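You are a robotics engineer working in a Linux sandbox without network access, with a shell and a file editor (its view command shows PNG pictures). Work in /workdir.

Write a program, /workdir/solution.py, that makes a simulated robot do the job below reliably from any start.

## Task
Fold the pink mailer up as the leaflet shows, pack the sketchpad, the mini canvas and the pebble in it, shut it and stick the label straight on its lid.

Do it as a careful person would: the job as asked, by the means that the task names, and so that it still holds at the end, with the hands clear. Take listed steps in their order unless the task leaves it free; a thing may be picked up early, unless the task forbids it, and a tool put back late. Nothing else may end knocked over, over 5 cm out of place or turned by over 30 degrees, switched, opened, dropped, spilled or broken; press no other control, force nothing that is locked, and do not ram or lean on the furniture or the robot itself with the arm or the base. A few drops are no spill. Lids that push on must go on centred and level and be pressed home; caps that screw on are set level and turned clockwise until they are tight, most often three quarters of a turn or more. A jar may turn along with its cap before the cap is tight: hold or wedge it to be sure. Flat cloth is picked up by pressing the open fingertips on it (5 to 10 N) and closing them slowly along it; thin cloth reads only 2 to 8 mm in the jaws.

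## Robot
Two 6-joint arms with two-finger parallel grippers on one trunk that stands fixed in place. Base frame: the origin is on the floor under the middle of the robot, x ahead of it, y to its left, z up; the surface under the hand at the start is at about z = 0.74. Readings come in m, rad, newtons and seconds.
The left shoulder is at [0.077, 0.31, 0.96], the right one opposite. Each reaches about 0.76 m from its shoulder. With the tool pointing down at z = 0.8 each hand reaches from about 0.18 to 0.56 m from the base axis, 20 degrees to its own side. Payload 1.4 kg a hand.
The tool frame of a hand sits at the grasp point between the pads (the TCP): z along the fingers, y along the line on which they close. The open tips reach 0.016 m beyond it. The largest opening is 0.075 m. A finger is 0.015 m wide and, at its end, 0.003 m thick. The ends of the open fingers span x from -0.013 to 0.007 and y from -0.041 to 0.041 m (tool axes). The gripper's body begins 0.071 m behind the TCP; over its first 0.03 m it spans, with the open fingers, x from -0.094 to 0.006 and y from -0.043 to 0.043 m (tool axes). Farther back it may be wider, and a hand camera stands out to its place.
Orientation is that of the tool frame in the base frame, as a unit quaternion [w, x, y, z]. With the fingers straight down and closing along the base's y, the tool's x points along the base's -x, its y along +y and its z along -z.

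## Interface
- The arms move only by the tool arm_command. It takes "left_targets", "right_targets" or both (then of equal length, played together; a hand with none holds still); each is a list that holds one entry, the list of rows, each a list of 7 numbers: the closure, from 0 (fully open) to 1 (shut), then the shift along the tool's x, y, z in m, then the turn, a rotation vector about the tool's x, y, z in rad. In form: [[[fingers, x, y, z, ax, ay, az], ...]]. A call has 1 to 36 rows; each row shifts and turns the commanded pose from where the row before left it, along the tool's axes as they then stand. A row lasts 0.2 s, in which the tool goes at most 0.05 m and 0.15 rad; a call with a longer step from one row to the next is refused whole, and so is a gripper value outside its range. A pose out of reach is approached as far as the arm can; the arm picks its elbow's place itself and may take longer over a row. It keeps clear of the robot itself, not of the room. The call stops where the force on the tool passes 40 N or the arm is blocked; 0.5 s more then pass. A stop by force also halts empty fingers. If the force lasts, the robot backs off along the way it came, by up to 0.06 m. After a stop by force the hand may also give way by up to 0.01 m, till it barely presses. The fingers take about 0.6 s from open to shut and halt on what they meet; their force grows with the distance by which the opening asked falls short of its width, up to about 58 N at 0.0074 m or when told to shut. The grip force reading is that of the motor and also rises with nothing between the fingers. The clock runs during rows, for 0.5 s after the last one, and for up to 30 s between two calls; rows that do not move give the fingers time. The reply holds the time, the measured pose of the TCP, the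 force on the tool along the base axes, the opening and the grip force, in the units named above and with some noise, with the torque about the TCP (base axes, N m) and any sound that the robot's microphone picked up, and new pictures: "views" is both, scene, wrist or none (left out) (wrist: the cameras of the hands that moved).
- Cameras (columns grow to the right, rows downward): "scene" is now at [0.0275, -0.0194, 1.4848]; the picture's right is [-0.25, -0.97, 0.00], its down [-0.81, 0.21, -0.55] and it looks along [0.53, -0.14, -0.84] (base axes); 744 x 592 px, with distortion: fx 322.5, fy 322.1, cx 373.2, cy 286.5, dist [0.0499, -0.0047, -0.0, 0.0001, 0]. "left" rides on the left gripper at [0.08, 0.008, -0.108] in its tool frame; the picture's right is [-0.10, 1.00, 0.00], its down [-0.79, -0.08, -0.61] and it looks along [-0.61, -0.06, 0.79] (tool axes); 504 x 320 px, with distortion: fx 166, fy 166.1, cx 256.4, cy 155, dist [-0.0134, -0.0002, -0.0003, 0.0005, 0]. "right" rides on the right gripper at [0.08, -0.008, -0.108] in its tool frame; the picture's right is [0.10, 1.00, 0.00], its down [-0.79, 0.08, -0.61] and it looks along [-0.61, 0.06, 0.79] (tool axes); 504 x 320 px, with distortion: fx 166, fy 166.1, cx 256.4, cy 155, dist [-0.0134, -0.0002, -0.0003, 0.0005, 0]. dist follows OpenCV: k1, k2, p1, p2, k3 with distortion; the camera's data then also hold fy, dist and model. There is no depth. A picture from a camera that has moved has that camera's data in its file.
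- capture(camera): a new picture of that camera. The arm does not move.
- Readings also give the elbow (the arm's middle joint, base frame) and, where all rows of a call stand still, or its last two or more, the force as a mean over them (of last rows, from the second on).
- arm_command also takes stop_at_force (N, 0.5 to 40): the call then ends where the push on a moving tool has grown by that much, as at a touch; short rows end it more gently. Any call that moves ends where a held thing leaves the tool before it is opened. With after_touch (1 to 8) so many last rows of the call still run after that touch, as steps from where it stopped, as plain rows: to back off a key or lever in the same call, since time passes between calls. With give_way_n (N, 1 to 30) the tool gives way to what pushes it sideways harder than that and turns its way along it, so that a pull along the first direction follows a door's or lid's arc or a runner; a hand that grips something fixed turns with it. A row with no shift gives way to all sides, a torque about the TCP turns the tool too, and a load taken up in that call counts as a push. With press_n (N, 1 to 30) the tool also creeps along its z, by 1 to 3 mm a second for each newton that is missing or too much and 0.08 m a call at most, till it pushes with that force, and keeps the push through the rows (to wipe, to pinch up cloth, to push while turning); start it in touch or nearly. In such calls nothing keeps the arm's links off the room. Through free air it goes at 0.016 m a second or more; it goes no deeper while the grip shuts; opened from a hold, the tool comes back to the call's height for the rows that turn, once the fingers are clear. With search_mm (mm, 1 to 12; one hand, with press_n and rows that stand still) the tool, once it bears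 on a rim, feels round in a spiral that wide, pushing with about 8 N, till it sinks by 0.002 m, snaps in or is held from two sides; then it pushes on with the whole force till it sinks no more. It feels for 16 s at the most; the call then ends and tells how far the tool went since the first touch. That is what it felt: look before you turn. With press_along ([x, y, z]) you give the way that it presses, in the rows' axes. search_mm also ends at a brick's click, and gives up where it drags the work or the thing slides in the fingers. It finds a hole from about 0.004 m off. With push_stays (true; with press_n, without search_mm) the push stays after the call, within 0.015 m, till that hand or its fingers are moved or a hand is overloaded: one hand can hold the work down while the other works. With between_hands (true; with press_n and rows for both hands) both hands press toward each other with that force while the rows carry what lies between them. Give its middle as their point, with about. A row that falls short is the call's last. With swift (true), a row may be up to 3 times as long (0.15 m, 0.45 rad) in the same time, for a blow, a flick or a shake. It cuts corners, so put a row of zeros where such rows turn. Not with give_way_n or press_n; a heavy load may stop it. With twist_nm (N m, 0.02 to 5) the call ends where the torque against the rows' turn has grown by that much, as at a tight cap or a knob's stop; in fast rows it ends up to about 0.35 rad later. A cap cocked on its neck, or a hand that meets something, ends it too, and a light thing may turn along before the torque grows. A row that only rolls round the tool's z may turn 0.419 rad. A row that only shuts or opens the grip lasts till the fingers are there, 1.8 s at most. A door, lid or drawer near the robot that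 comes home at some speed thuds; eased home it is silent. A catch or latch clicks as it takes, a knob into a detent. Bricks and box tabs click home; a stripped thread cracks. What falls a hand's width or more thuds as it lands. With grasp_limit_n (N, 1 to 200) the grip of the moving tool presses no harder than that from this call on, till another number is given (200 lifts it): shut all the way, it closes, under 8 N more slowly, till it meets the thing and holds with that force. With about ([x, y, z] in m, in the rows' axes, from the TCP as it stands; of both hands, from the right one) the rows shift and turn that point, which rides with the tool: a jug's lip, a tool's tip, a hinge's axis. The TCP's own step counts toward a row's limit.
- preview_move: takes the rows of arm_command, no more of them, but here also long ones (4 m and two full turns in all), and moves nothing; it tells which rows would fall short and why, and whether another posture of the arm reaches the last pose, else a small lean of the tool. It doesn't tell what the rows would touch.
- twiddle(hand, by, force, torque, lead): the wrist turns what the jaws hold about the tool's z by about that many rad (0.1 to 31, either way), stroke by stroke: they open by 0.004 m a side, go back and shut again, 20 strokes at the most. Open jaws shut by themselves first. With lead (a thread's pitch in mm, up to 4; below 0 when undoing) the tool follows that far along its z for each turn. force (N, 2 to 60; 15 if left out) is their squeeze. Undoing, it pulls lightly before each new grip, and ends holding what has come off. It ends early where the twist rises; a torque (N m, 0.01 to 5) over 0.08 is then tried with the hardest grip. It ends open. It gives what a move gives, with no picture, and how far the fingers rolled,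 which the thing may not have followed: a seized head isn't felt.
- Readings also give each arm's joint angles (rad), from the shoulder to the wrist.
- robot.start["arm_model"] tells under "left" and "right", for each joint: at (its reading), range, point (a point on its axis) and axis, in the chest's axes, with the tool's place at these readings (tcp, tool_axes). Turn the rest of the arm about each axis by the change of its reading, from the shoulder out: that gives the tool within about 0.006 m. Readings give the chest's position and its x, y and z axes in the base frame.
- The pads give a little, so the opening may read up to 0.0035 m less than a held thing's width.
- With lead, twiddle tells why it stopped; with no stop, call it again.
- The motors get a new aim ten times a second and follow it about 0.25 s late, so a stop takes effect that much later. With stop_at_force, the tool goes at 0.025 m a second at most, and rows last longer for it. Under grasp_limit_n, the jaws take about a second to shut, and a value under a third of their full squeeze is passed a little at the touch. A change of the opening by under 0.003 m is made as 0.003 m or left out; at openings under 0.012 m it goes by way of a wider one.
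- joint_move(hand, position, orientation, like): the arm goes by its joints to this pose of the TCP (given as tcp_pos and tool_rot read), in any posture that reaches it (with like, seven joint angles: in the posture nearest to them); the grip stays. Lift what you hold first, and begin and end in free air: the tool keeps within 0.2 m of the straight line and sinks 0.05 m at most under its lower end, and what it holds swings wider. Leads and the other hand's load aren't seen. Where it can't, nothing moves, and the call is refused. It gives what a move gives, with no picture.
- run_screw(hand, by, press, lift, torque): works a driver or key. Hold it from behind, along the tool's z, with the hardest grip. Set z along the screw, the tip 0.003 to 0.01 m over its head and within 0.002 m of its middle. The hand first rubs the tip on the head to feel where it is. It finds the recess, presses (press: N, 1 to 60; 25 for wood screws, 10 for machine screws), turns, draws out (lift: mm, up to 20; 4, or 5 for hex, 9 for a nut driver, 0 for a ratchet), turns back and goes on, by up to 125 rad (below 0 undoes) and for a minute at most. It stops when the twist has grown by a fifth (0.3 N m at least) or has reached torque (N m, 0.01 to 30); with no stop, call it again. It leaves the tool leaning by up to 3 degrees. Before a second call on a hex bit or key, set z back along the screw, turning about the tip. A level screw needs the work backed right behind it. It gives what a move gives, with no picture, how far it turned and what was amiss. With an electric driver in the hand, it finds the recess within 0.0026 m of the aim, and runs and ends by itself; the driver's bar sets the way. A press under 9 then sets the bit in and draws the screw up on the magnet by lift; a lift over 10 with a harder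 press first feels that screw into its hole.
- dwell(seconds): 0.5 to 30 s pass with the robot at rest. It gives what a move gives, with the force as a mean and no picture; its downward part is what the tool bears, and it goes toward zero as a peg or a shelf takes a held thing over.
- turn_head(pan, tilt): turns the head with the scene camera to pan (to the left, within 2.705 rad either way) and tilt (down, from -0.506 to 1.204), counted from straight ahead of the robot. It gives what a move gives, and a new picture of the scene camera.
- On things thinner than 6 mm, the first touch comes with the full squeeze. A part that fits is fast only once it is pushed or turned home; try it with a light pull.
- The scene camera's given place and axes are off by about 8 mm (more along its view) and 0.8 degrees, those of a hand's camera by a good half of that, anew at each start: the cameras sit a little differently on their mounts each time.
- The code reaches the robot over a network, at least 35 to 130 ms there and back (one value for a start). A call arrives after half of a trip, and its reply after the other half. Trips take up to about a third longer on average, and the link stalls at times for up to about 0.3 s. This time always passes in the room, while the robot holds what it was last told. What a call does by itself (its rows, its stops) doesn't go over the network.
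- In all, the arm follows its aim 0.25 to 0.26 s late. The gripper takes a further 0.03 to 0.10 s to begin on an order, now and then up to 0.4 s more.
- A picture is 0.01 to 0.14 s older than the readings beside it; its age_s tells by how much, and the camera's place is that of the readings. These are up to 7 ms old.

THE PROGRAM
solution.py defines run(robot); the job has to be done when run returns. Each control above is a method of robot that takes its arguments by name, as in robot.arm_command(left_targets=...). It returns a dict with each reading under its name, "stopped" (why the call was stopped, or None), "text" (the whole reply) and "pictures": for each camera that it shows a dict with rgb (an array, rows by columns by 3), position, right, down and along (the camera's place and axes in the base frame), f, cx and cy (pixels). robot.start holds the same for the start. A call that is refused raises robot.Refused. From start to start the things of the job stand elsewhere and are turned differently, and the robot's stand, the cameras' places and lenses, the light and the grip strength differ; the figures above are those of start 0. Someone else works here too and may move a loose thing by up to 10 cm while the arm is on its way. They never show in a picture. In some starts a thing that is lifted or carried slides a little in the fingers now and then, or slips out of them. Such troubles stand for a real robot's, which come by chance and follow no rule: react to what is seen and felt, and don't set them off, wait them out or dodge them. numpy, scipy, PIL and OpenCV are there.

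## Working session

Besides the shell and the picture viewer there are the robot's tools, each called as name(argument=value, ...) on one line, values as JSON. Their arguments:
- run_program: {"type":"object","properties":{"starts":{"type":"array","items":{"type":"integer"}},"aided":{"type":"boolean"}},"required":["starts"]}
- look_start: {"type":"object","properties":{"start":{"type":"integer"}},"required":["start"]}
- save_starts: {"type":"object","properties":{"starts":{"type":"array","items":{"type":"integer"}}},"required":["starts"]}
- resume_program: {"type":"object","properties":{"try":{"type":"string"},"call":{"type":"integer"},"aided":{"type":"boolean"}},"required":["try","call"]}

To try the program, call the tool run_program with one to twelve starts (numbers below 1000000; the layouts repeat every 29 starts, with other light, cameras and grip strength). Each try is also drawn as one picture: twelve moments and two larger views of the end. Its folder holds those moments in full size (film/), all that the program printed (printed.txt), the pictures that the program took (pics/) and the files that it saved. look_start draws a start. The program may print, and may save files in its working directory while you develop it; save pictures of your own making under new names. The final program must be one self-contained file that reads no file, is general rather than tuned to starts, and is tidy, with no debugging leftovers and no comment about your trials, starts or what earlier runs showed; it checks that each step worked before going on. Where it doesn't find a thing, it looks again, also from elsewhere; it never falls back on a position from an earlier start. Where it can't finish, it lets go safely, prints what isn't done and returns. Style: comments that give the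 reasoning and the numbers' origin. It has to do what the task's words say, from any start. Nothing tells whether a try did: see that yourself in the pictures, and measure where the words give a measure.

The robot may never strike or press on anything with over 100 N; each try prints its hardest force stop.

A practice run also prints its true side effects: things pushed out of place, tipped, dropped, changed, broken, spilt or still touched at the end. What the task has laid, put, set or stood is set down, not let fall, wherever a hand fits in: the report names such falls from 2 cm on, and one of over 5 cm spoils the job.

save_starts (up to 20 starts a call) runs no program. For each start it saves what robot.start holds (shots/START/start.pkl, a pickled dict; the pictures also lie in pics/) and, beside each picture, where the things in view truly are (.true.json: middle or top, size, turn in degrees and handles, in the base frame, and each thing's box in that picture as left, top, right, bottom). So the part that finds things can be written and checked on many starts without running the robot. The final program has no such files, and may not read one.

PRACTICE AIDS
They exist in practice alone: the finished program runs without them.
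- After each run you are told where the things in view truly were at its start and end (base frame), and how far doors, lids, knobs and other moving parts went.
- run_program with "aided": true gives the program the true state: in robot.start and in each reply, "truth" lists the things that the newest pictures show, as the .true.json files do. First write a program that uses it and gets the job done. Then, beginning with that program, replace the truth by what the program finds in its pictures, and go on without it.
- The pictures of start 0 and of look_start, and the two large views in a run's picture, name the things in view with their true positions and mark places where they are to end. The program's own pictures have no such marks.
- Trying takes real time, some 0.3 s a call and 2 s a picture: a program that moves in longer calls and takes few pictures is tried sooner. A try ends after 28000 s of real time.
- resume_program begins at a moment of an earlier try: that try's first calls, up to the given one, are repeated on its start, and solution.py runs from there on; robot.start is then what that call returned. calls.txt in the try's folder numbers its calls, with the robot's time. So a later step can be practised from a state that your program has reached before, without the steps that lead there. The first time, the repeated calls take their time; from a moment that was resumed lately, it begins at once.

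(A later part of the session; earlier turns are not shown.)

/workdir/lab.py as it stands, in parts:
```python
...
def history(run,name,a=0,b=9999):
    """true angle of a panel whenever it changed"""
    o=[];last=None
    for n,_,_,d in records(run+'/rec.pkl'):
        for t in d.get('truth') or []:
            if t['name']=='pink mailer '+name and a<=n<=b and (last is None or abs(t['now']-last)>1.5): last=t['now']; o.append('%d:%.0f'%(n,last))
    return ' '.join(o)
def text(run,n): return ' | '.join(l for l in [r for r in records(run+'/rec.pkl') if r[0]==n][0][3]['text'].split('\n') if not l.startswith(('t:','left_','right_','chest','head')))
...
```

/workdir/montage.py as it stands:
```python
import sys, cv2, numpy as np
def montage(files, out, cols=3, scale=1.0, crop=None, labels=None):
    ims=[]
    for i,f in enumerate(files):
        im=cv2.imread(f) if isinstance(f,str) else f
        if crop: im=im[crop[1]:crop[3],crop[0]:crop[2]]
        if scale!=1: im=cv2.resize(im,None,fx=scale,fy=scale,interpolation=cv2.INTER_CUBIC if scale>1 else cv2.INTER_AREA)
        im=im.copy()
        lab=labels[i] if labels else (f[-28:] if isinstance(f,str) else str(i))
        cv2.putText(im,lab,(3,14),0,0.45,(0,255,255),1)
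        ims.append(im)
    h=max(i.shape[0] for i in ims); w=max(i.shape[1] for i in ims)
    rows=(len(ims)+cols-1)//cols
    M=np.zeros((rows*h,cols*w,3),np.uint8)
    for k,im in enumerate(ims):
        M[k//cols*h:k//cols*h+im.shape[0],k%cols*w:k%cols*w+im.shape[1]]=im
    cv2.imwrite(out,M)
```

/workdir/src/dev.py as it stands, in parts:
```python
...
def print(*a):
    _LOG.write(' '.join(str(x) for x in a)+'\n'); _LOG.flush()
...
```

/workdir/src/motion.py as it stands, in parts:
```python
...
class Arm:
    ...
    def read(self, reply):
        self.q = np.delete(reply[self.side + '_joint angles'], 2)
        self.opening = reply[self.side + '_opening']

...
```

```bash
cd /workdir && cat src/motion.py
```

```text
# --------------------------------------------------------------------------------------------------------- waypoints

class Trouble(Exception):
    """A step can't be done, or hasn't gone as it should."""


OPEN = .075
HARD = 200                                   # the grasp limit that lifts the limit
TIP = np.array([.001, 0, .016])              # between the fingers' ends, in the tool's frame
FRONT = (0, -1, 0)


def downward(force):
    return 0, 0, -force


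class Way:
    """A waypoint: the pose of the hand's point `at`, the opening asked of the jaws and the force wanted there."""

    def __init__(self, tip, at, grip, push=(0, 0, 0), speed=.2, turn=.65, wait=0):
        self.tip, self.at, self.grip, self.push = tip, np.asarray(at, float), grip, np.asarray(push, float)
        self.speed, self.turn, self.wait = speed, turn, wait

    @property
    def tcp(self):
        return self.tip @ pose(p=-self.at)


def way_to(tcp, grip, **pace):
    return Way(tcp @ pose(p=TIP), TIP, grip, **pace)


def way(frame, tip, camera, lean=(0, 0), finger=None, gap=OPEN, grip=None, push=(0, 0, 0), back=0, **pace):
    """The waypoint for fingers that point down at tip, with everything given in the frame's axes.

    The camera is on the side that `camera` names and the hand leans by so many degrees towards X and Y. tip is the end
    of the finger on the side that `finger` names, or else the middle between the two, `back` up from their ends. The
    jaws are `gap` apart, though they may be told to go to `grip`.
    """
    R = rot([0, math.radians(lean[0]), 0]) @ rot([-math.radians(lean[1]), 0, 0]) @ axes(-UP, camera)
    side = 0 if finger is None else np.sign(R[:, 1] @ finger)
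    return Way(frame @ pose(R, tip), TIP + [0, side * gap / 2, -back], gap if grip is None else grip,
               frame[:3, :3] @ np.asarray(push, float), **pace)


def pair(frame, a, b, camera, lean, share=0, grip=None, push=(0, 0, 0), **pace):
    """The waypoint with one fingertip at a and the other at b; the push acts at that share of the way from a to b."""
    a, b = np.asarray(a, float), np.asarray(b, float)
    gap, line = length(b - a), unit(b - a)
    z = cross(line, camera)
    R = axes(-np.sign(z[2]) * z, cross(z, line))
    R = R @ rot([0, -math.radians(np.dot(lean, unit(R[:2, 0]))), 0])
    return Way(frame @ pose(R, a + share * (b - a)), TIP + [0, (share - .5) * gap * np.sign(R[:, 1] @ line), 0],
               gap if grip is None else grip, frame[:3, :3] @ np.asarray(push, float), **pace)


# ----------------------------------------------------------------------------------------------------------- one arm

# The joints are springs with friction: their stiffness (N m / rad) and how far (rad) each trails a slow command. A force
# is made by commanding as far beyond the touch as the springs need for it, which the noisy force reading can't upset.
STIFFNESS = np.array([80., 80., 80., 10., 10., 10.])
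DEAD_BAND = np.array([.004, .011, .009, .005, .007, .006])

# The joints' readings are off by some degrees, most at the wrist. Pictures show that the hand's place is nevertheless read
# truly, to 1 mm, where it points down at this spot (for the left arm), so the error is reckoned from there.
HOME = np.array([.345, .3, .8])

# Balls that stand for the arm: three on the forearm, one on a motor that juts from the wrist, two on the wrist, and these
# in the tool's frame for the gripper, its camera and its fingers. Against the trunk's shelf they have radii of their own.
HAND_BALLS = np.array([[-.044, 0, -.125], [-.044, 0, -.085], [.08, 0, -.108], [-.022, 0, -.04], [-.003, 0, 0]])
RADII = np.array([.06, .05, .04, .034, .063, .047, .047, .05, .025, .03, .006])
APART = RADII + [0, 0, 0, 0, -.006, .008, .012, .012, 0, 0, 0]      # the controller keeps the hands' bodies farther apart
SHELF, SHELF_RADII = np.array([[-1, -.461, 0], [.201, .461, .86]]), np.array([.063, .047, .047, .009, -.002, .018, -.01])
# The corners of the gripper's body and of the camera, which reach the table first when the hand leans.
CORNERS = np.array(list(itertools.product((-.094, .006), (-.043, .043), (-.071, -.101)))
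                   + list(itertools.product((.06, .1), (-.025, .025), (-.09, -.125))))


def hand_gap(tcp, opening, points):
    """How far the nearest of the points is from the fingers, the gripper's body and the camera, or a little less.

    A finger is straight on the camera's side, slopes at 45 degrees on the other, and thickens outwards.
    """
    P = (points - tcp[:3, 3]) @ tcp[:3, :3]
    P = P[(P * P).sum(axis=1) < .25 ** 2]
    x, y, up = P[:, 0], abs(P[:, 1]), TIP[2] - P[:, 2]
    beyond = y - opening / 2
    finger = np.max([x - .0065, (-.004 - up - x) / 1.41, -up, up - .087, -beyond,
                     beyond - np.interp(up, (0, .02, .045), (.003, .006, .015))], axis=0)
    body = np.max([x - .006, -.094 - x, y - .045, .087 - up, up - .19], axis=0)
    camera = np.max([-x, x - .1, y - .025, .106 - up, up - .141], axis=0)
    return np.min([finger, body, camera], initial=.1)


def ball_gap(centres, radii, points):
    return (np.sqrt(cdist(centres, points, 'sqeuclidean').min(axis=1, initial=1)) - radii).min()


class Arm:
    """One arm. Poses are where the hand really is, as far as pictures have shown; only `told` is in the motors' terms."""

    def __init__(self, side, start):
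        self.side, self.s = side, 1 if side == 'right' else -1
        self.offsets, self.shift, self.rest = np.zeros(6), np.zeros(3), np.eye(4)
        self.home = joints(self.s, pose(axes(-UP, (-1, 0, 0)), HOME * [1, -self.s, 1]))
        self.read(start)
        self.rebase(self.opening)
        self.mount, self.mount_errors = inv(self.told) @ View(start['pictures'][side]).pose, []
        self.hold, self.let_go = None, None  # how it holds the mailer, and how to let go of it
        self.load, self.put_back = 0, None   # the radius of what it carries, and how to be rid of that

    def read(self, reply):
        self.q = np.delete(reply[self.side + '_joint angles'], 2)
        self.opening = reply[self.side + '_opening']

    def pose_at(self, q):
        return pose(p=self.shift) @ linkage(self.s, q + self.offsets).tool @ self.rest

    def solve(self, tcp):
        return joints(self.s, pose(p=-self.shift) @ tcp @ inv(self.rest)) - self.offsets

    def sensitivity(self):
        """How the hand shifts and turns with each joint's offset."""
        here, home = (jacobian(links, links.tool[:3, 3]) for links in (linkage(self.s, q + self.offsets) for q in (self.q, self.home)))
        return np.vstack([here[:3] - home[:3], here[3:]])

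    @property
    def tcp(self):
        return self.pose_at(self.q)

    @property
    def lag(self):
        """From the last waypoint to where its point of the hand has come to rest."""
        return apply(self.tcp, self.aim.at) - self.aim.tip[:3, 3]

    def rebase(self, grip):
        """Goes on from where the hand stands, as the controller does after a stop, give or take some millimetres."""
        self.told, self.grip, self.exact = linkage(self.s, self.q).tool, grip, False
        self.aim, self.q_aim, self.lead = way_to(self.tcp, grip), self.q, np.zeros(6)

    def correct(self, change):
        """Takes in what a picture has told: six offsets of the joints, then a shift and a turn of the hand."""
        self.offsets, self.rest = self.offsets + change[:6], self.rest @ nudge(change[6:])
        self.shift = (linkage(self.s, self.home).tool - linkage(self.s, self.home + self.offsets).tool)[:3, 3]
        self.aim.tip = self.pose_at(self.q_aim) @ pose(p=self.aim.at)

    def balls(self, q):
        tool, (_, _, elbow, wrist, centre, _), hinges = linkage(self.s, q)
        return np.vstack([elbow, (2 * elbow + wrist) / 3, (elbow + 2 * wrist) / 3, centre - .058 * self.s * hinges[4], wrist, centre,
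                          apply(tool, HAND_BALLS)])

    def give(self, q, at, push):
        """How far the joints yield when the hand's point `at` pushes with that force, and which share of it they can make.

        The controller may take the arm for blocked once its command is some 0.11 m or 0.32 rad ahead.
        """
        if not push.any():
            return 0, 1
        links = linkage(self.s, q + self.offsets)
        J = jacobian(links, apply(links.tool, at))
        change = push @ J[:3] / STIFFNESS
        share = 1 / max(1, length(J[:3] @ change) / .097, length(J[3:] @ change) / .275)
        return share * change, share

    def plan(self, ways):
        """Cuts the waypoints up into rows. Returns these, as (opening, pose to tell), and the state after them."""
        rows, q, told, A, grip = [], self.q_aim, self.told, self.aim, self.aim.grip
        lead = np.clip(self.lead + 2 * (q - self.q), -DEAD_BAND, DEAD_BAND)
        for B in ways:
            count = max(min(steps(T, B.tip, .2 * B.speed, .2 * B.turn) for T in (A.tip, A.tcp @ pose(p=B.at))),
                        math.ceil(abs(B.grip - A.grip) / .03), math.ceil(length(B.push - A.push) / 8))
            # The touch may come late, and at over 0.045 m/s it would be a knock. So a push sets in slowly.
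            touch = B.push.any() and not A.push.any()
            if touch:
                count = max(count, math.ceil(1 + length(B.push) / 4 + (B.tip - A.tip)[:3, 3] @ unit(B.push) / .009))
            for u in np.arange(1, count + 1) / count:
                at, before = A.at + u * (B.at - A.at), q
                q = self.solve(between(A.tip, B.tip, u) @ pose(p=-at))
                lead = np.clip(lead + 3 * (q - before), -DEAD_BAND, DEAD_BAND)
                beyond = q + lead + self.give(q, at, A.push + u ** (1 + .7 * touch) * (B.push - A.push))[0]
                goal = linkage(self.s, np.clip(beyond, RANGES[:, 0] + .01, RANGES[:, 1] - .01)).tool
                # The jaws don't make changes of under 3 mm truly, so small ones are saved up.
                wanted = A.grip + u * (B.grip - A.grip)
                if u == 1 or min(abs(wanted - grip), abs(wanted - B.grip)) >= .004:
                    grip = wanted
                parts = steps(told, goal, .048, .145)
                rows += [(grip, between(told, goal, (k + 1) / parts)) for k in range(parts)]
                told = goal
            rows += rows[-1:] * B.wait
            A = B
        return rows, (A, q, lead)

    def row(self, grip, goal):
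        step = inv(self.told) @ goal
        self.grip, self.told = grip, goal
        return [float(np.clip(1 - grip / OPEN, 0, 1)), *step[:3, 3].tolist(), *rotvec(step[:3, :3]).tolist()]

    def resume(self, rows):
        """The rest of a move that was stopped, led in from where the hand has been left."""
        (grip, goal), self.told, self.exact = rows[0], linkage(self.s, self.q).tool, False
        count = steps(self.told, goal, .03, .12)
        return [(grip, between(self.told, goal, (k + 1) / count)) for k in range(count)] + rows[1:]


# ----------------------------------------------------------------------------------------------------------- the rig

class Rig:
    """The robot and what is known of its surroundings. It carries moves out or, while rehearsing, only weighs them."""

    def __init__(self, robot):
        self.robot, self.heard, self.labelled = robot, '', False
        self.arms = self.left, self.right = Arm('left', robot.start), Arm('right', robot.start)
        self.box, self.desk = Mailer((.45, -.15, -90)), Desk()      # somewhere ahead, till it has been found
        self.doubt, self.head_error = np.diag(DOUBT ** 2), np.eye(4)
        self.rehearsing, self.ease, self.floor, self.slack, self.why = False, 1, 0, 0, ''

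    def other(self, arm):
        return self.left if arm is self.right else self.right

    def call(self, control, **arguments):
        try:
            reply = getattr(self.robot, control)(**arguments)
        except self.robot.Refused as refusal:
            for arm in self.arms:
                arm.rebase(arm.grip)
            raise Trouble(f'refused: {refusal}') from None
        self.heard += ''.join(re.findall(r'heard:.*', reply['text']))
        for arm in self.arms:
            if arm.side + '_opening' in reply:
                arm.read(reply)
        return reply

    # Rehearsing

    def need(self, room, least, plenty, why):
        """Notes how much room a rehearsed move has for something: an ease of 0 at the least, of 1 where it has plenty."""
        ease = (room - least) / (plenty - least) + self.slack
        if self.rehearsing and ease < self.ease:
            self.ease, self.why = ease, why
            if ease <= self.floor:
                raise Trouble('no room: ' + why)

    def ease_of(self, step, *arguments, floor=0):
        """Goes through a step without moving. Returns its least ease, or 0 as soon as that is no more than floor."""
        saved = [(part, dict(vars(part))) for part in (self, self.box, self.desk, *self.arms)]
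        self.rehearsing, self.ease, self.floor = True, 1, floor
        try:
            step(self, *arguments)
            return self.ease
        except Trouble:
            return 0
        finally:
            why = self.why
            for part, state in saved:
                vars(part).update(state)
            self.why = why

    def choose(self, step, options, costs=None):
        """The arguments for which the step has most ease; a cost of 1 halves that. Without costs, earlier ones are cheaper."""
        options = list(options)
        weights = .5 ** (np.linspace(0, 1, len(options)) if costs is None else np.asarray(costs))
        least, most = (self.floor, self.ease) if self.rehearsing else (0, 1)
        best, merit = None, 0
        for k in np.argsort(-weights, kind='stable'):
            if merit >= most * weights[k]:
                break
            ease = self.ease_of(step, *options[k], floor=max(least, merit / weights[k]))
            if ease > 0:
                best, merit = options[k], min(ease, most) * weights[k]
        if best is None and not (self.rehearsing or self.slack):
            # Rather than give up, it uses up the safety margins.
            self.slack = .35
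            try:
                return self.choose(step, options, costs)
            finally:
                self.slack = 0
        if best is None:
            raise Trouble(f'no room to {step.__name__.replace("_", " ")}: {self.why}')
        trace_choice(self, step, best)  #dev
        return best

    def do(self, step, options, costs=None):
        return step(self, *self.choose(step, options, costs))

    def trunk_gap(self, balls):
        outside = np.maximum(0, np.maximum(SHELF[0] - balls[4:], balls[4:] - SHELF[1]))
        return (np.linalg.norm(outside, axis=1) - SHELF_RADII).min()

    def arms_gap(self, arm, balls):
        # The controller keeps the commanded poses apart too, and that of a hand that pushes lies well beyond it.
        other = self.other(arm)
        postures = [other.q_aim] + [other.q_aim + other.give(other.q_aim, other.aim.at, other.aim.push)[0]] * bool(other.aim.push.any())
        return min((cdist(balls, other.balls(q)) - APART[:, None] - APART).min() for q in postures)

    def weigh(self, arm, w):
        """Rehearses one waypoint. The hand's way round the card is part of each step; the forearm's is checked here."""
        tcp = w.tcp
        q = arm.solve(tcp)
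        change, share = arm.give(q, w.at, w.push)
        beyond = q + change
        self.need(share, .48, .66, 'the push is too weak')
        # A nearly straight elbow and a wrist near its singular poses follow their commands badly.
        self.need((UPPER_ARM + FOREARM) * (1 - math.cos((min(q[2], beyond[2]) - STRAIGHT_ELBOW) / 2)), .003, .025, 'out of reach')
        self.need(min((np.minimum(q, beyond) - RANGES[:, 0]).min(), (RANGES[:, 1] - np.maximum(q, beyond)).min()), .04, .16, 'a joint ends')
        self.need(min(q[4], math.pi - q[4]), .25, .4, 'the wrist is singular')
        balls = arm.balls(beyond)
        self.need(self.trunk_gap(balls), .008, .025, 'the trunk')
        self.need(self.arms_gap(arm, balls), .003, .022, 'the other arm')
        self.need(apply(tcp, CORNERS)[:, 2].min() - TABLE, .005, .013, 'the table')
        things, balls = self.desk.points, arm.balls(q + arm.offsets) + arm.shift
        gap = max(w.grip, 2 * abs(w.at[1]))
        self.need(min(hand_gap(tcp, gap, things), ball_gap(balls[:6], RADII[:6], things)), -.002, .018, 'other things')
        self.need(ball_gap(balls[1:5], RADII[1:5] - .015, self.box.points()), 0, .015, 'the mailer')
        arm.q_aim, arm.aim = q, w

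    # Moving

    def move(self, arm, *ways, squeeze=None):
        """Takes a hand through waypoints, in straight lines. squeeze is the grasp limit from now on."""
        if self.rehearsing:
            for w in ways:
                self.weigh(arm, w)
            return
        rows, state = arm.plan(ways)
        queues = {arm: rows}
        while queues:
            count = min(36, max(map(len, queues.values())))
            arguments = {'grasp_limit_n': squeeze} if squeeze and len(queues) == 1 else {}
            for a, rows in queues.items():
                arguments[a.side + '_targets'] = [[a.row(*row) for row in (rows + rows[-1:] * count)[:count]]]
            reply = self.call('arm_command', **arguments)
            slip = re.search(r'row (\d+).*left the tool', reply['stopped'] or '')
            if slip and not arm.load:
                # Card that slides from between the pads ends a call as a lost grip does, and both hands stop pushing.
                queues = {a: a.resume(queues.get(a, [])[int(slip[1]):] or [(a.grip, a.told)]) for a in self.arms}
            elif reply['stopped'] or 'out of reach' in reply['text']:
                for a in self.arms if reply['stopped'] else queues:
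                    a.rebase(a.grip)
                trace(self, arm, reply)  #dev
                raise Trouble(reply['stopped'] or 'out of reach')
            else:
                queues = {a: rows[count:] for a, rows in queues.items() if rows[count:]}
        arm.aim, arm.q_aim, arm.lead = state
        trace(self, arm, reply)  #dev

    def trimmed(self, arm, w):
        """The waypoint, moved against the error with which the hand has reached its last one."""
        if not self.rehearsing:
            w.tip[:3, 3] -= arm.lag
        return w

    def clasp(self, arm, opening, squeeze=HARD):
        """Moves the jaws alone; such a row lasts till they are there."""
        if not self.rehearsing:
            reply = self.call('arm_command', grasp_limit_n=squeeze, **{arm.side + '_targets': [[arm.row(opening, arm.told)]]})
            trace(self, arm, reply)  #dev
        arm.aim = Way(arm.aim.tip, arm.aim.at, opening, arm.aim.push)

    def free_room(self, arm, q, opening, points):
        """The least gap between the arm and anything at all, for moves through the air."""
        tcp, balls = arm.pose_at(q), arm.balls(q)
        tip = apply(tcp, TIP)
        return min(hand_gap(tcp, opening, points), ball_gap(balls[:6], RADII[:6] - .01, points),
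                   ball_gap([tip], arm.load, points) if arm.load else 1, self.trunk_gap(balls), self.arms_gap(arm, balls),
                   apply(tcp, CORNERS)[:, 2].min() - TABLE, tip[2] - opening / 2 * abs(tcp[2, 1]) - TABLE)

    def route(self, arm, goal, opening):
        """Joint angles that lead to the goal through the air: straight, or by way of higher poses at either end."""
        points = np.vstack([self.desk.points, self.box.points()])
        ends = [(arm.pose_at(q), self.free_room(arm, q, opening, points)) for q in (arm.q_aim, goal)]

        def sound(q):
            return (q > RANGES[:, 0] + .03).all() and (q < RANGES[:, 1] - .03).all() and .2 < q[4] < 2.95

        def above(q, tcp):
            shifts = [h * way_out for h in (.04, .09, .16) for way_out in (UP, -tcp[:3, 2])]
            return [tuple(p) for p in [q] + [arm.solve(pose(p=d) @ tcp) for d in shifts] if p is q or sound(p)]

        def line(a, b, step=.035):
            # Each joint counts with its lever to the farthest part of the hand.
            return np.linspace(a, b, 2 + int(abs(np.subtract(b, a)) @ [.5, .5, .4, .25, .2, .1] / step))

        @functools.lru_cache(maxsize=None)
        def spare(a, b):
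            # 3 cm are wanted, since the arm cuts corners, but near the ends no more than these have themselves.
            least = 1
            for q in line(a, b):
                p = arm.pose_at(q)[:3, 3]
                wanted = min(.03, *(gap + .3 * length(p - tcp[:3, 3]) for tcp, gap in ends)) - .004
                least = min(least, self.free_room(arm, q, opening, points) - wanted)
            return least

        # Between the two ends, the hand may also pass a pose that is drawn in and up.
        highs = [(), *((((arm.q_aim[0] + goal[0]) / 2, lift, 1.4, 1.2, 1.57, (arm.q_aim[5] + goal[5]) / 2),) for lift in (.3, 0))]
        routes = [(tuple(arm.q_aim), a, *high, b, tuple(goal))
                  for a in above(arm.q_aim, ends[0][0]) for b in above(goal, ends[1][0]) for high in highs]
        routes.sort(key=lambda route: sum(len(line(a, b)) for a, b in zip(route, route[1:]) if a != b))
        best, most = None, -np.inf
        for route in routes:
            least = 0
            for leg in sorted(zip(route, route[1:]), key=lambda leg: len(line(*leg))):
                least = min(least, spare(*leg)) if least > most else least
            if least > most:
                best, most = route, least
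            if most >= 0:
                break
        trace_route(self, arm, best, most)  #dev
        return [line(a, b, .06)[1:] for a, b in zip(best, best[1:]) if a != b]

    def travel(self, arm, w):
        if self.rehearsing:
            return self.weigh(arm, w)
        opening = arm.opening if arm.load else w.grip
        legs = self.route(arm, arm.solve(w.tcp), max(arm.opening, opening))
        ways = [way_to(arm.pose_at(q), arm.aim.grip if leg is legs[0] and len(legs) > 1 else w.grip, speed=.22, turn=.7)
                for leg in legs for q in leg]
        self.move(arm, *ways[:-1], Way(w.tip, w.at, w.grip, speed=.1, turn=.4), squeeze=None if arm.load else HARD)
        if not arm.exact:
            # Rows only add to the commanded pose. A joint move sets it outright, which settles what a stop left open.
            x, y, z, scalar = Rotation.from_matrix(arm.told[:3, :3]).as_quat()
            self.call('joint_move', hand=arm.side, position=arm.told[:3, 3].tolist(), orientation=[scalar, x, y, z],
                      like=np.insert(arm.q_aim, 2, 0).tolist())
            arm.exact = True

    def park(self, arm):
        """Takes an arm aside, clear of the work and of the head camera's view."""
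        w = way(np.eye(4), [.23, -arm.s * .49, .97], (-1, 0, 0), gap=OPEN, grip=arm.aim.grip)
        if length(arm.aim.tip[:3, 3] - w.tip[:3, 3]) > .03:
            if self.rehearsing:
                arm.q_aim, arm.aim = arm.solve(w.tcp), w
            else:
                self.travel(arm, w)

    def jump(self, arm, w):
        """Brings a hand to a waypoint through the air, after the other one has made way, unless that one is at work."""
        other = self.other(arm)
        self.release(arm)
        if not (other.let_go or other.load):
            self.park(other)
        self.travel(arm, w)

    def release(self, *arms):
        for arm in arms:
            let_go, arm.let_go, arm.hold = arm.let_go, None, None
            if let_go:
                let_go()
```

```bash
cd /workdir && cat lab.py | head -120; ls runs/077_start5 runs/077_start5/pics | head -50
```

```text
"""offline helpers: pictures of runs with their truth"""
import glob,json,pickle,re,sys,time,os
_d=os.getcwd(); os.makedirs('/tmp/lab',exist_ok=True); os.chdir('/tmp/lab')
exec(compile(''.join(open(f'/workdir/src/{f}.py').read() for f in 'kin model motion sight desk place fold pack shut label main dev'.split() if os.path.exists(f'/workdir/src/{f}.py')),'lab_src','exec'))
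os.chdir(_d); print=builtins.print
from montage import montage
np.set_printoptions(precision=2,suppress=True,linewidth=150)
def records(path):
    f=open(path,'rb'); o=[]
    while True:
        try: o.append(pickle.load(f))
        except EOFError: return o
def pic(fn):
    c=json.load(open(fn.replace('.png','.json'))); c['rgb']=cv2.imread(fn)[...,::-1].copy(); return c
def truth(i):
    return {x['name']:x for c in ['scene','left','right'] for x in json.load(open(f'/workdir/shots/{i}/pics/000_{c}.true.json'))['things']}
def rig_at(run,n=None):
    """the rig as it was at a mark of that run"""
    m=[m for m in records(run+'/marks.pkl') if n is None or m['n']<=n][-1]
    G=Rig.__new__(Rig); vars(G).update(m['extra']); G.box=Mailer((0,0,0)); vars(G.box).update(m['box']); G.desk=Desk(); vars(G.desk).update(m['desk'])
    G.arms=G.left,G.right=Arm.__new__(Arm),Arm.__new__(Arm)
    for a,d in zip(G.arms,m['arms']): vars(a).update(d); a.aim=Way(None,TIP,0); vars(a.aim).update(d['aim'])
    G.robot=type('R',(),dict(tr=m['tr'],n=m['n'],fresh=set()))(); return G
def dry_at(i,name,k=0):
    """the rig at a mark of a dry run"""
    n=[m['n'] for m in records(f'/workdir/dry/{i}/marks.pkl') if m['name'] and name in m['name']][k]
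    return rig_at(f'/workdir/dry/{i}',n)
def area(G,work,xs,ys,yaws,clear=False):
    """a map of ease (0-9) or of the first letter of what is in the way"""
    code={'out of reach':'r','a joint ends':'j','the wrist is singular':'w','the trunk':'t','the other arm':'a','the table':'T','other things':'o','the mailer':'m','the card meets things':'c',"the table's edge":'e'}
    if clear: G.desk.clouds={}; G.desk.put('x',[(2,2,2)]); G.desk.outline=np.float32([[0,-1],[0,1],[1,1],[1,-1]])
    for a in G.arms: a.let_go=a.hold=None
    def at(G,p):
        for a in G.arms: G.park(a)
        G.box.place=np.array(p,float); weigh_place(G,G.box.frame); work(G)
    print('yaw '+' '.join(('x=%.2f'%x).ljust(len(ys)) for x in xs),'y',ys[0],ys[-1])
    for yaw in yaws:
        row=[]
        for x in xs:
            s=''
            for y in ys:
                e=G.ease_of(at,(x,y,yaw)); s+=str(min(9,int(e*10))) if e>0 else code.get(G.why,'?')
            row.append(s.ljust(6))
        print('%4d'%yaw,*row)
def history(run,name,a=0,b=9999):
    """true angle of a panel whenever it changed"""
    o=[];last=None
    for n,_,_,d in records(run+'/rec.pkl'):
        for t in d.get('truth') or []:
            if t['name']=='pink mailer '+name and a<=n<=b and (last is None or abs(t['now']-last)>1.5): last=t['now']; o.append('%d:%.0f'%(n,last))
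    return ' '.join(o)
def text(run,n): return ' | '.join(l for l in [r for r in records(run+'/rec.pkl') if r[0]==n][0][3]['text'].split('\n') if not l.startswith(('t:','left_','right_','chest','head')))
def relook(run,n,loose={},guesses=({},),slide=.004,bend={},true=True):
    """repeats the look of call n from the last mark's state (with the true place and angles known before, if true)"""
    G=rig_at(run,n); recs=records(run+'/rec.pkl'); k,name,kw,d=[r for r in recs if r[0]==n][0]
    for m,_,_,r in recs:
        if m<=n:
            for t in r.get('truth') or []: G.robot.tr[t['name']]=t
            for a in G.arms:
                if a.side+'_opening' in r: a.read(r)
    G.robot.fresh={TRUE[t['name'][12:]] for t in d.get('truth') or [] if t['name'][12:] in TRUE}; G.robot.n=n
    cam=kw.get('camera','scene'); fn=sorted(glob.glob(run+'/pics/*_%s.png'%cam))
    count=sum(cam in r[3]['pictures'] for r in recs if r[0]<=n); p=dict(d['pictures'][cam],rgb=cv2.imread(fn[count-1])[...,::-1].copy())
    G.call=lambda c,**k:{'pictures':{cam:p}}
    if true: G.box.place=true_place(G); G.box.bend(true_angles(G))
    G.box.bend(bend); t=time.time(); sight(G,None if cam=='scene' else G.arms[cam=='right'],slide,loose,guesses); print('   %.1f s'%(time.time()-t)); return G
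runs/077_start5:
calls.txt
film
film.png
log.txt
look331.jpg
look338.jpg
look345.jpg
look347.jpg
look349.jpg
look351.jpg
look353.jpg
look358.jpg
look361.jpg
look363.jpg
marks.pkl
pics
printed.txt
rec.pkl
solution.py

runs/077_start5/pics:
377_right.json
377_right.png
381_left.json
381_left.png
388_right.json
388_right.png
390_right.json
390_right.png
392_right.json
392_right.png
395_right.json
395_right.png
398_right.json
398_right.png
400_right.json
400_right.png
402_right.json
402_right.png
404_right.json
404_right.png
407_right.json
407_right.png
409_right.json
409_right.png
412_right.json
412_right.png
414_right.json
414_right.png
```

```bash
cd /workdir && cat src/model.py
```

```text
# -------------------------------------------------------------------------------------------------------- the mailer

TABLE = .74
CARD, SIDE_WALL = .003, .0098                # the latter is the outer wall, the ears and the inner wall
WALL = {-1: 'front', 1: 'back'}


def ear(t, s):
    return WALL[t] + ' ear', s


def panels():
    """The flat blank in mm, as measured in close pictures of it.

    name: (parent, a point of the crease, the way the panel extends from it, its cut edges as chains of points)
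    The base has an angle too: the lid's weight rocks it up about its back crease when the back wall is part way up.
    """
    def mirrored(chain):
        return [(-x, y) for x, y in chain[::-1]]

    def corners(*points):
        return [[p] for p in points]

    front = [(90, -122)] + [(10 * cos(a), -122 + 10 * sin(a)) for a in (0, 30, 60)]
    tuck = [(77.5, 236.6)] + [(57.5 + 20 * cos(a), 275 + 20 * sin(a)) for a in (0, 22.5, 45, 67.5, 90)]
    blank = {'base': (None, (0, 59), (0, -1), corners((93.1, -59), (93.1, 59), (-93.1, 59), (-93.1, -59))),
             'front': ('base', (0, -59), (0, -1), [[(90, -59)], front + [(0, -112)] + mirrored(front), [(-90, -59)]]),
             'back': ('base', (0, 59), (0, 1), corners((90, 59), (90, 121.5), (-90, 121.5), (-90, 59))),
             'lid': ('back', (0, 121.5), (0, 1), corners((82, 121.5), (82, 236.6), (-82, 236.6), (-82, 121.5))),
             'tuck': ('lid', (0, 236.6), (0, 1), [tuck + mirrored(tuck)])}
    back_ear = [(90, 61), (145.7, 61), (145.7, 104), (122, 120), (90, 120)]
    wing = [(82, 125), (100, 133), (117, 146), (130, 160), (137, 174), (137, 212), (82, 230)]
    for s in (-1, 1):
        for name, parent, x, chains in [
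                ('front ear', 'front', 90, [[(x, -y) for x, y in back_ear]]),
                ('back ear', 'back', 90, [back_ear]),
                ('outer', 'base', 93.1, [[(93.1, -60.5), (156.3, -60.5)], [(156.3, 60.5), (93.1, 60.5)]]),
                ('top', ('outer', s), 156.3, corners((156.3, -60.5), (163.1, -56), (163.1, 56), (156.3, 60.5))),
                ('inner', ('top', s), 163.1, [[(163.1, -56), (225.2, -54), (225.2, 54), (163.1, 56)]]),
                ('wing', 'lid', 82, [wing])]:
            blank[name, s] = parent, (s * x, 0), (s, 0), [[(s * px, py) for px, py in chain] for chain in chains]
    return blank


PANELS = panels()
NAMES = list(PANELS)
OUTLINES = [np.vstack(chains) / 1000 for *_, chains in PANELS.values()]
SLOTS = [[(s * x, t * y) for x, y in ((85, 20), (85, 44), (88.5, 44), (88.5, 20), (85, 20))]
         for s in (-1, 1) for t in (-1, 1)]


def inside(points, outline):
    """Which of the points lie within the polygon (by counting crossings)."""
    a, b = outline, np.roll(outline, 1, axis=0)
    x, y = points[:, :1], points[:, 1:2]
    passes = (a[:, 1] > y) != (b[:, 1] > y)
    return (passes & (x < a[:, 0] + (y - a[:, 1]) * (b[:, 0] - a[:, 0]) / (b[:, 1] - a[:, 1] + 1e-12))).sum(1) % 2 == 1


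def around(outline, step):
    """Points along a polygon, at most a step apart."""
    return np.vstack([np.linspace(a, b, 1 + int(length(b - a) / step), endpoint=False)
                      for a, b in zip(outline, np.roll(outline, -1, axis=0))])


def spread_over(outline, step):
    """Points on a polygon's rim and within it, with z = 0."""
    lines = [np.arange(low + step, high - step / 2, step) for low, high in zip(outline.min(axis=0), outline.max(axis=0))]
    grid = np.dstack(np.meshgrid(*lines)).reshape(-1, 2)
    return np.pad(np.vstack([around(outline, step), grid[inside(grid, outline)]]), ((0, 0), (0, 1)))


def rectangle(width, depth):
    return np.array([(1, 1), (-1, 1), (-1, -1), (1, -1)]) * [width / 2, depth / 2]


SURFACES = [spread_over(outline, .018) for outline in OUTLINES]


def panel_poses(angles):
    """The pose of each panel's middle plane in the mailer's frame, for the creases' angles in the order of NAMES."""
    poses = {}
    for (name, (parent, point, outward, _)), angle in zip(PANELS.items(), angles):
        R = rot(math.radians(angle) * np.array([outward[1], -outward[0], 0.]))
        p = np.array([*point, 0]) / 1000
        poses[name] = poses.get(parent, pose(p=[0, 0, CARD / 2])) @ pose(R, p - R @ p)
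    return np.array(list(poses.values()))


def card_points(angles):
    return np.vstack([apply(T, points) for T, points in zip(panel_poses(angles), SURFACES)])


def on_table(x, y, yaw):
    return pose(spin(yaw), [x, y, TABLE])


def place_of(T):
    return np.array([T[0, 3], T[1, 3], heading_of(T)])


def rolled(angle, s):
    return angle['outer', s] > 75


def rest_after(bend):
    """Where a crease springs back to: it is elastic up to 23 degrees and keeps two thirds of what goes beyond."""
    return max(0, .68 * (bend - 23))


class Mailer:
    """What is known of the mailer: its place (x, y, heading of its X) and the angles of its creases."""

    def __init__(self, place):
        self.place, self.angle, self.locked = np.array(place, float), dict.fromkeys(NAMES, 0.), ()
        self.loose, self.guesses = {}, [{}]

    @property
    def frame(self):
        return on_table(*self.place)

    def bend(self, angles):
        self.angle = {**self.angle, **angles}

    def expect(self, loose, *guesses):
        """Notes which angles the coming move puts in doubt, and how it may leave them: as it should, or otherwise."""
        self.loose, self.guesses = loose, [*guesses, {name: self.angle[name] for name in loose}]

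    def points(self, frame=None):
        return apply(self.frame if frame is None else frame, card_points(tuple(self.angle.values())))
```

```bash
cd /workdir && python3 -c "
from lab import *
r='runs/077_start5'
print(history(r,'tuck flap',327,365)); print(history(r,'lid',327,365))
print(open(r+'/calls.txt').read()[-2600:])
" ; cat montage.py; ls runs/077_start5/film
```

```text
328:42 339:96 341:88 343:55 348:94 350:109 352:113 354:115 355:113 357:56 362:67
328:-1 339:10 341:38 343:17 348:34 350:44 352:58 354:64 357:47 362:78
563.2 s arm_command
251 568.6 s arm_command
252 568.8 s capture
253 570.2 s arm_command
254 571.8 s arm_command
255 573.8 s arm_command
256 574.9 s arm_command
257 576.3 s arm_command
258 576.4 s capture
259 580.5 s arm_command
260 580.6 s capture
261 582.0 s arm_command
262 583.2 s arm_command
263 588.5 s arm_command
264 590.1 s arm_command
265 595.2 s arm_command
266 596.0 s joint_move
267 597.2 s turn_head
268 601.1 s arm_command
269 601.3 s capture
270 601.6 s capture
271 605.2 s arm_command
272 610.4 s arm_command
273 610.5 s capture
274 615.0 s arm_command
275 615.2 s capture
276 616.6 s arm_command
277 617.8 s arm_command
278 620.4 s arm_command
279 621.9 s arm_command
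280 625.2 s arm_command
281 625.3 s capture
282 626.5 s arm_command
283 628.1 s arm_command
284 630.2 s arm_command
285 631.0 s arm_command
286 632.4 s arm_command
287 632.5 s capture
288 638.8 s arm_command
289 645.5 s arm_command
290 645.6 s capture
291 648.4 s arm_command
292 649.2 s arm_command
293 652.7 s arm_command
294 653.9 s arm_command
295 659.4 s arm_command
296 659.5 s capture
297 664.3 s arm_command
298 665.5 s arm_command
299 666.4 s arm_command
300 667.4 s arm_command
301 671.6 s arm_command
302 671.7 s capture
303 675.4 s arm_command
304 677.1 s arm_command
305 679.4 s arm_command
306 680.6 s arm_command
307 690.0 s arm_command
308 691.4 s arm_command
309 691.6 s capture
310 698.0 s arm_command
311 698.2 s capture
312 700.4 s arm_command
313 700.5 s capture
314 703.2 s arm_command
315 709.0 s arm_command
316 717.0 s arm_command
317 717.1 s capture
318 720.0 s arm_command
319 720.8 s arm_command
320 722.7 s arm_command
321 723.9 s arm_command
322 728.2 s arm_command
323 728.4 s capture
324 734.1 s arm_command
325 734.2 s capture
326 736.5 s arm_command
327 736.6 s capture
328 738.9 s arm_command
329 745.9 s arm_command
330 746.9 s arm_command
331 747.0 s capture
332 750.0 s arm_command
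333 750.9 s arm_command
334 753.1 s arm_command
335 754.9 s arm_command
336 760.0 s arm_command
337 764.7 s arm_command
338 764.8 s capture
339 769.1 s arm_command
340 769.2 s capture
341 771.3 s arm_command
342 771.4 s capture
343 773.8 s arm_command
344 775.0 s arm_command
345 775.1 s capture
346 779.1 s arm_command
347 779.2 s capture
348 783.0 s arm_command
349 783.1 s capture
350 785.1 s arm_command
351 785.2 s capture
352 787.3 s arm_command
353 787.5 s capture
354 789.3 s arm_command
355 790.1 s arm_command
356 790.2 s capture
357 795.1 s arm_command
358 795.2 s capture
359 799.6 s arm_command
360 800.4 s joint_move
361 800.5 s capture
362 805.4 s arm_command
363 805.6 s capture

import sys, cv2, numpy as np
def montage(files, out, cols=3, scale=1.0, crop=None, labels=None):
    ims=[]
    for i,f in enumerate(files):
        im=cv2.imread(f) if isinstance(f,str) else f
        if crop: im=im[crop[1]:crop[3],crop[0]:crop[2]]
        if scale!=1: im=cv2.resize(im,None,fx=scale,fy=scale,interpolation=cv2.INTER_CUBIC if scale>1 else cv2.INTER_AREA)
        im=im.copy()
        lab=labels[i] if labels else (f[-28:] if isinstance(f,str) else str(i))
        cv2.putText(im,lab,(3,14),0,0.45,(0,255,255),1)
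        ims.append(im)
    h=max(i.shape[0] for i in ims); w=max(i.shape[1] for i in ims)
    rows=(len(ims)+cols-1)//cols
    M=np.zeros((rows*h,cols*w,3),np.uint8)
    for k,im in enumerate(ims):
        M[k//cols*h:k//cols*h+im.shape[0],k%cols*w:k%cols*w+im.shape[1]]=im
    cv2.imwrite(out,M)
00_736s.png
01_736s.png
02_736s.png
03_779s.png
04_779s.png
05_779s.png
06_779s.png
07_779s.png
08_779s.png
09_806s.png
10_806s.png
11_806s.png
```

```bash
cd /workdir && python3 -c "
from lab import *
r='runs/077_start5'
fs=sorted(glob.glob(r+'/pics/*_right.png'))
print(fs[-8:])
montage(fs[-6:],'m1.png',cols=3,scale=1.2)
for n in (354,355,357): print(n,text(r,n)[:400])
"; cat runs/077_start5/printed.txt | tail -5
```

```text
['runs/077_start5/pics/398_right.png', 'runs/077_start5/pics/400_right.png', 'runs/077_start5/pics/402_right.png', 'runs/077_start5/pics/404_right.png', 'runs/077_start5/pics/407_right.png', 'runs/077_start5/pics/409_right.png', 'runs/077_start5/pics/412_right.png', 'runs/077_start5/pics/414_right.png']
354 right joints allow a turn about the tool's z of: [2.443, -1.745] | stopped in row 3 (right hand): the held thing left the tool; the commanded pose is now the measured one
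355 left joints allow a turn about the tool's z of: [1.396, -2.967] | right joints allow a turn about the tool's z of: [2.443, -1.745]
357 right joints allow a turn about the tool's z of: [2.443, -1.745]
```

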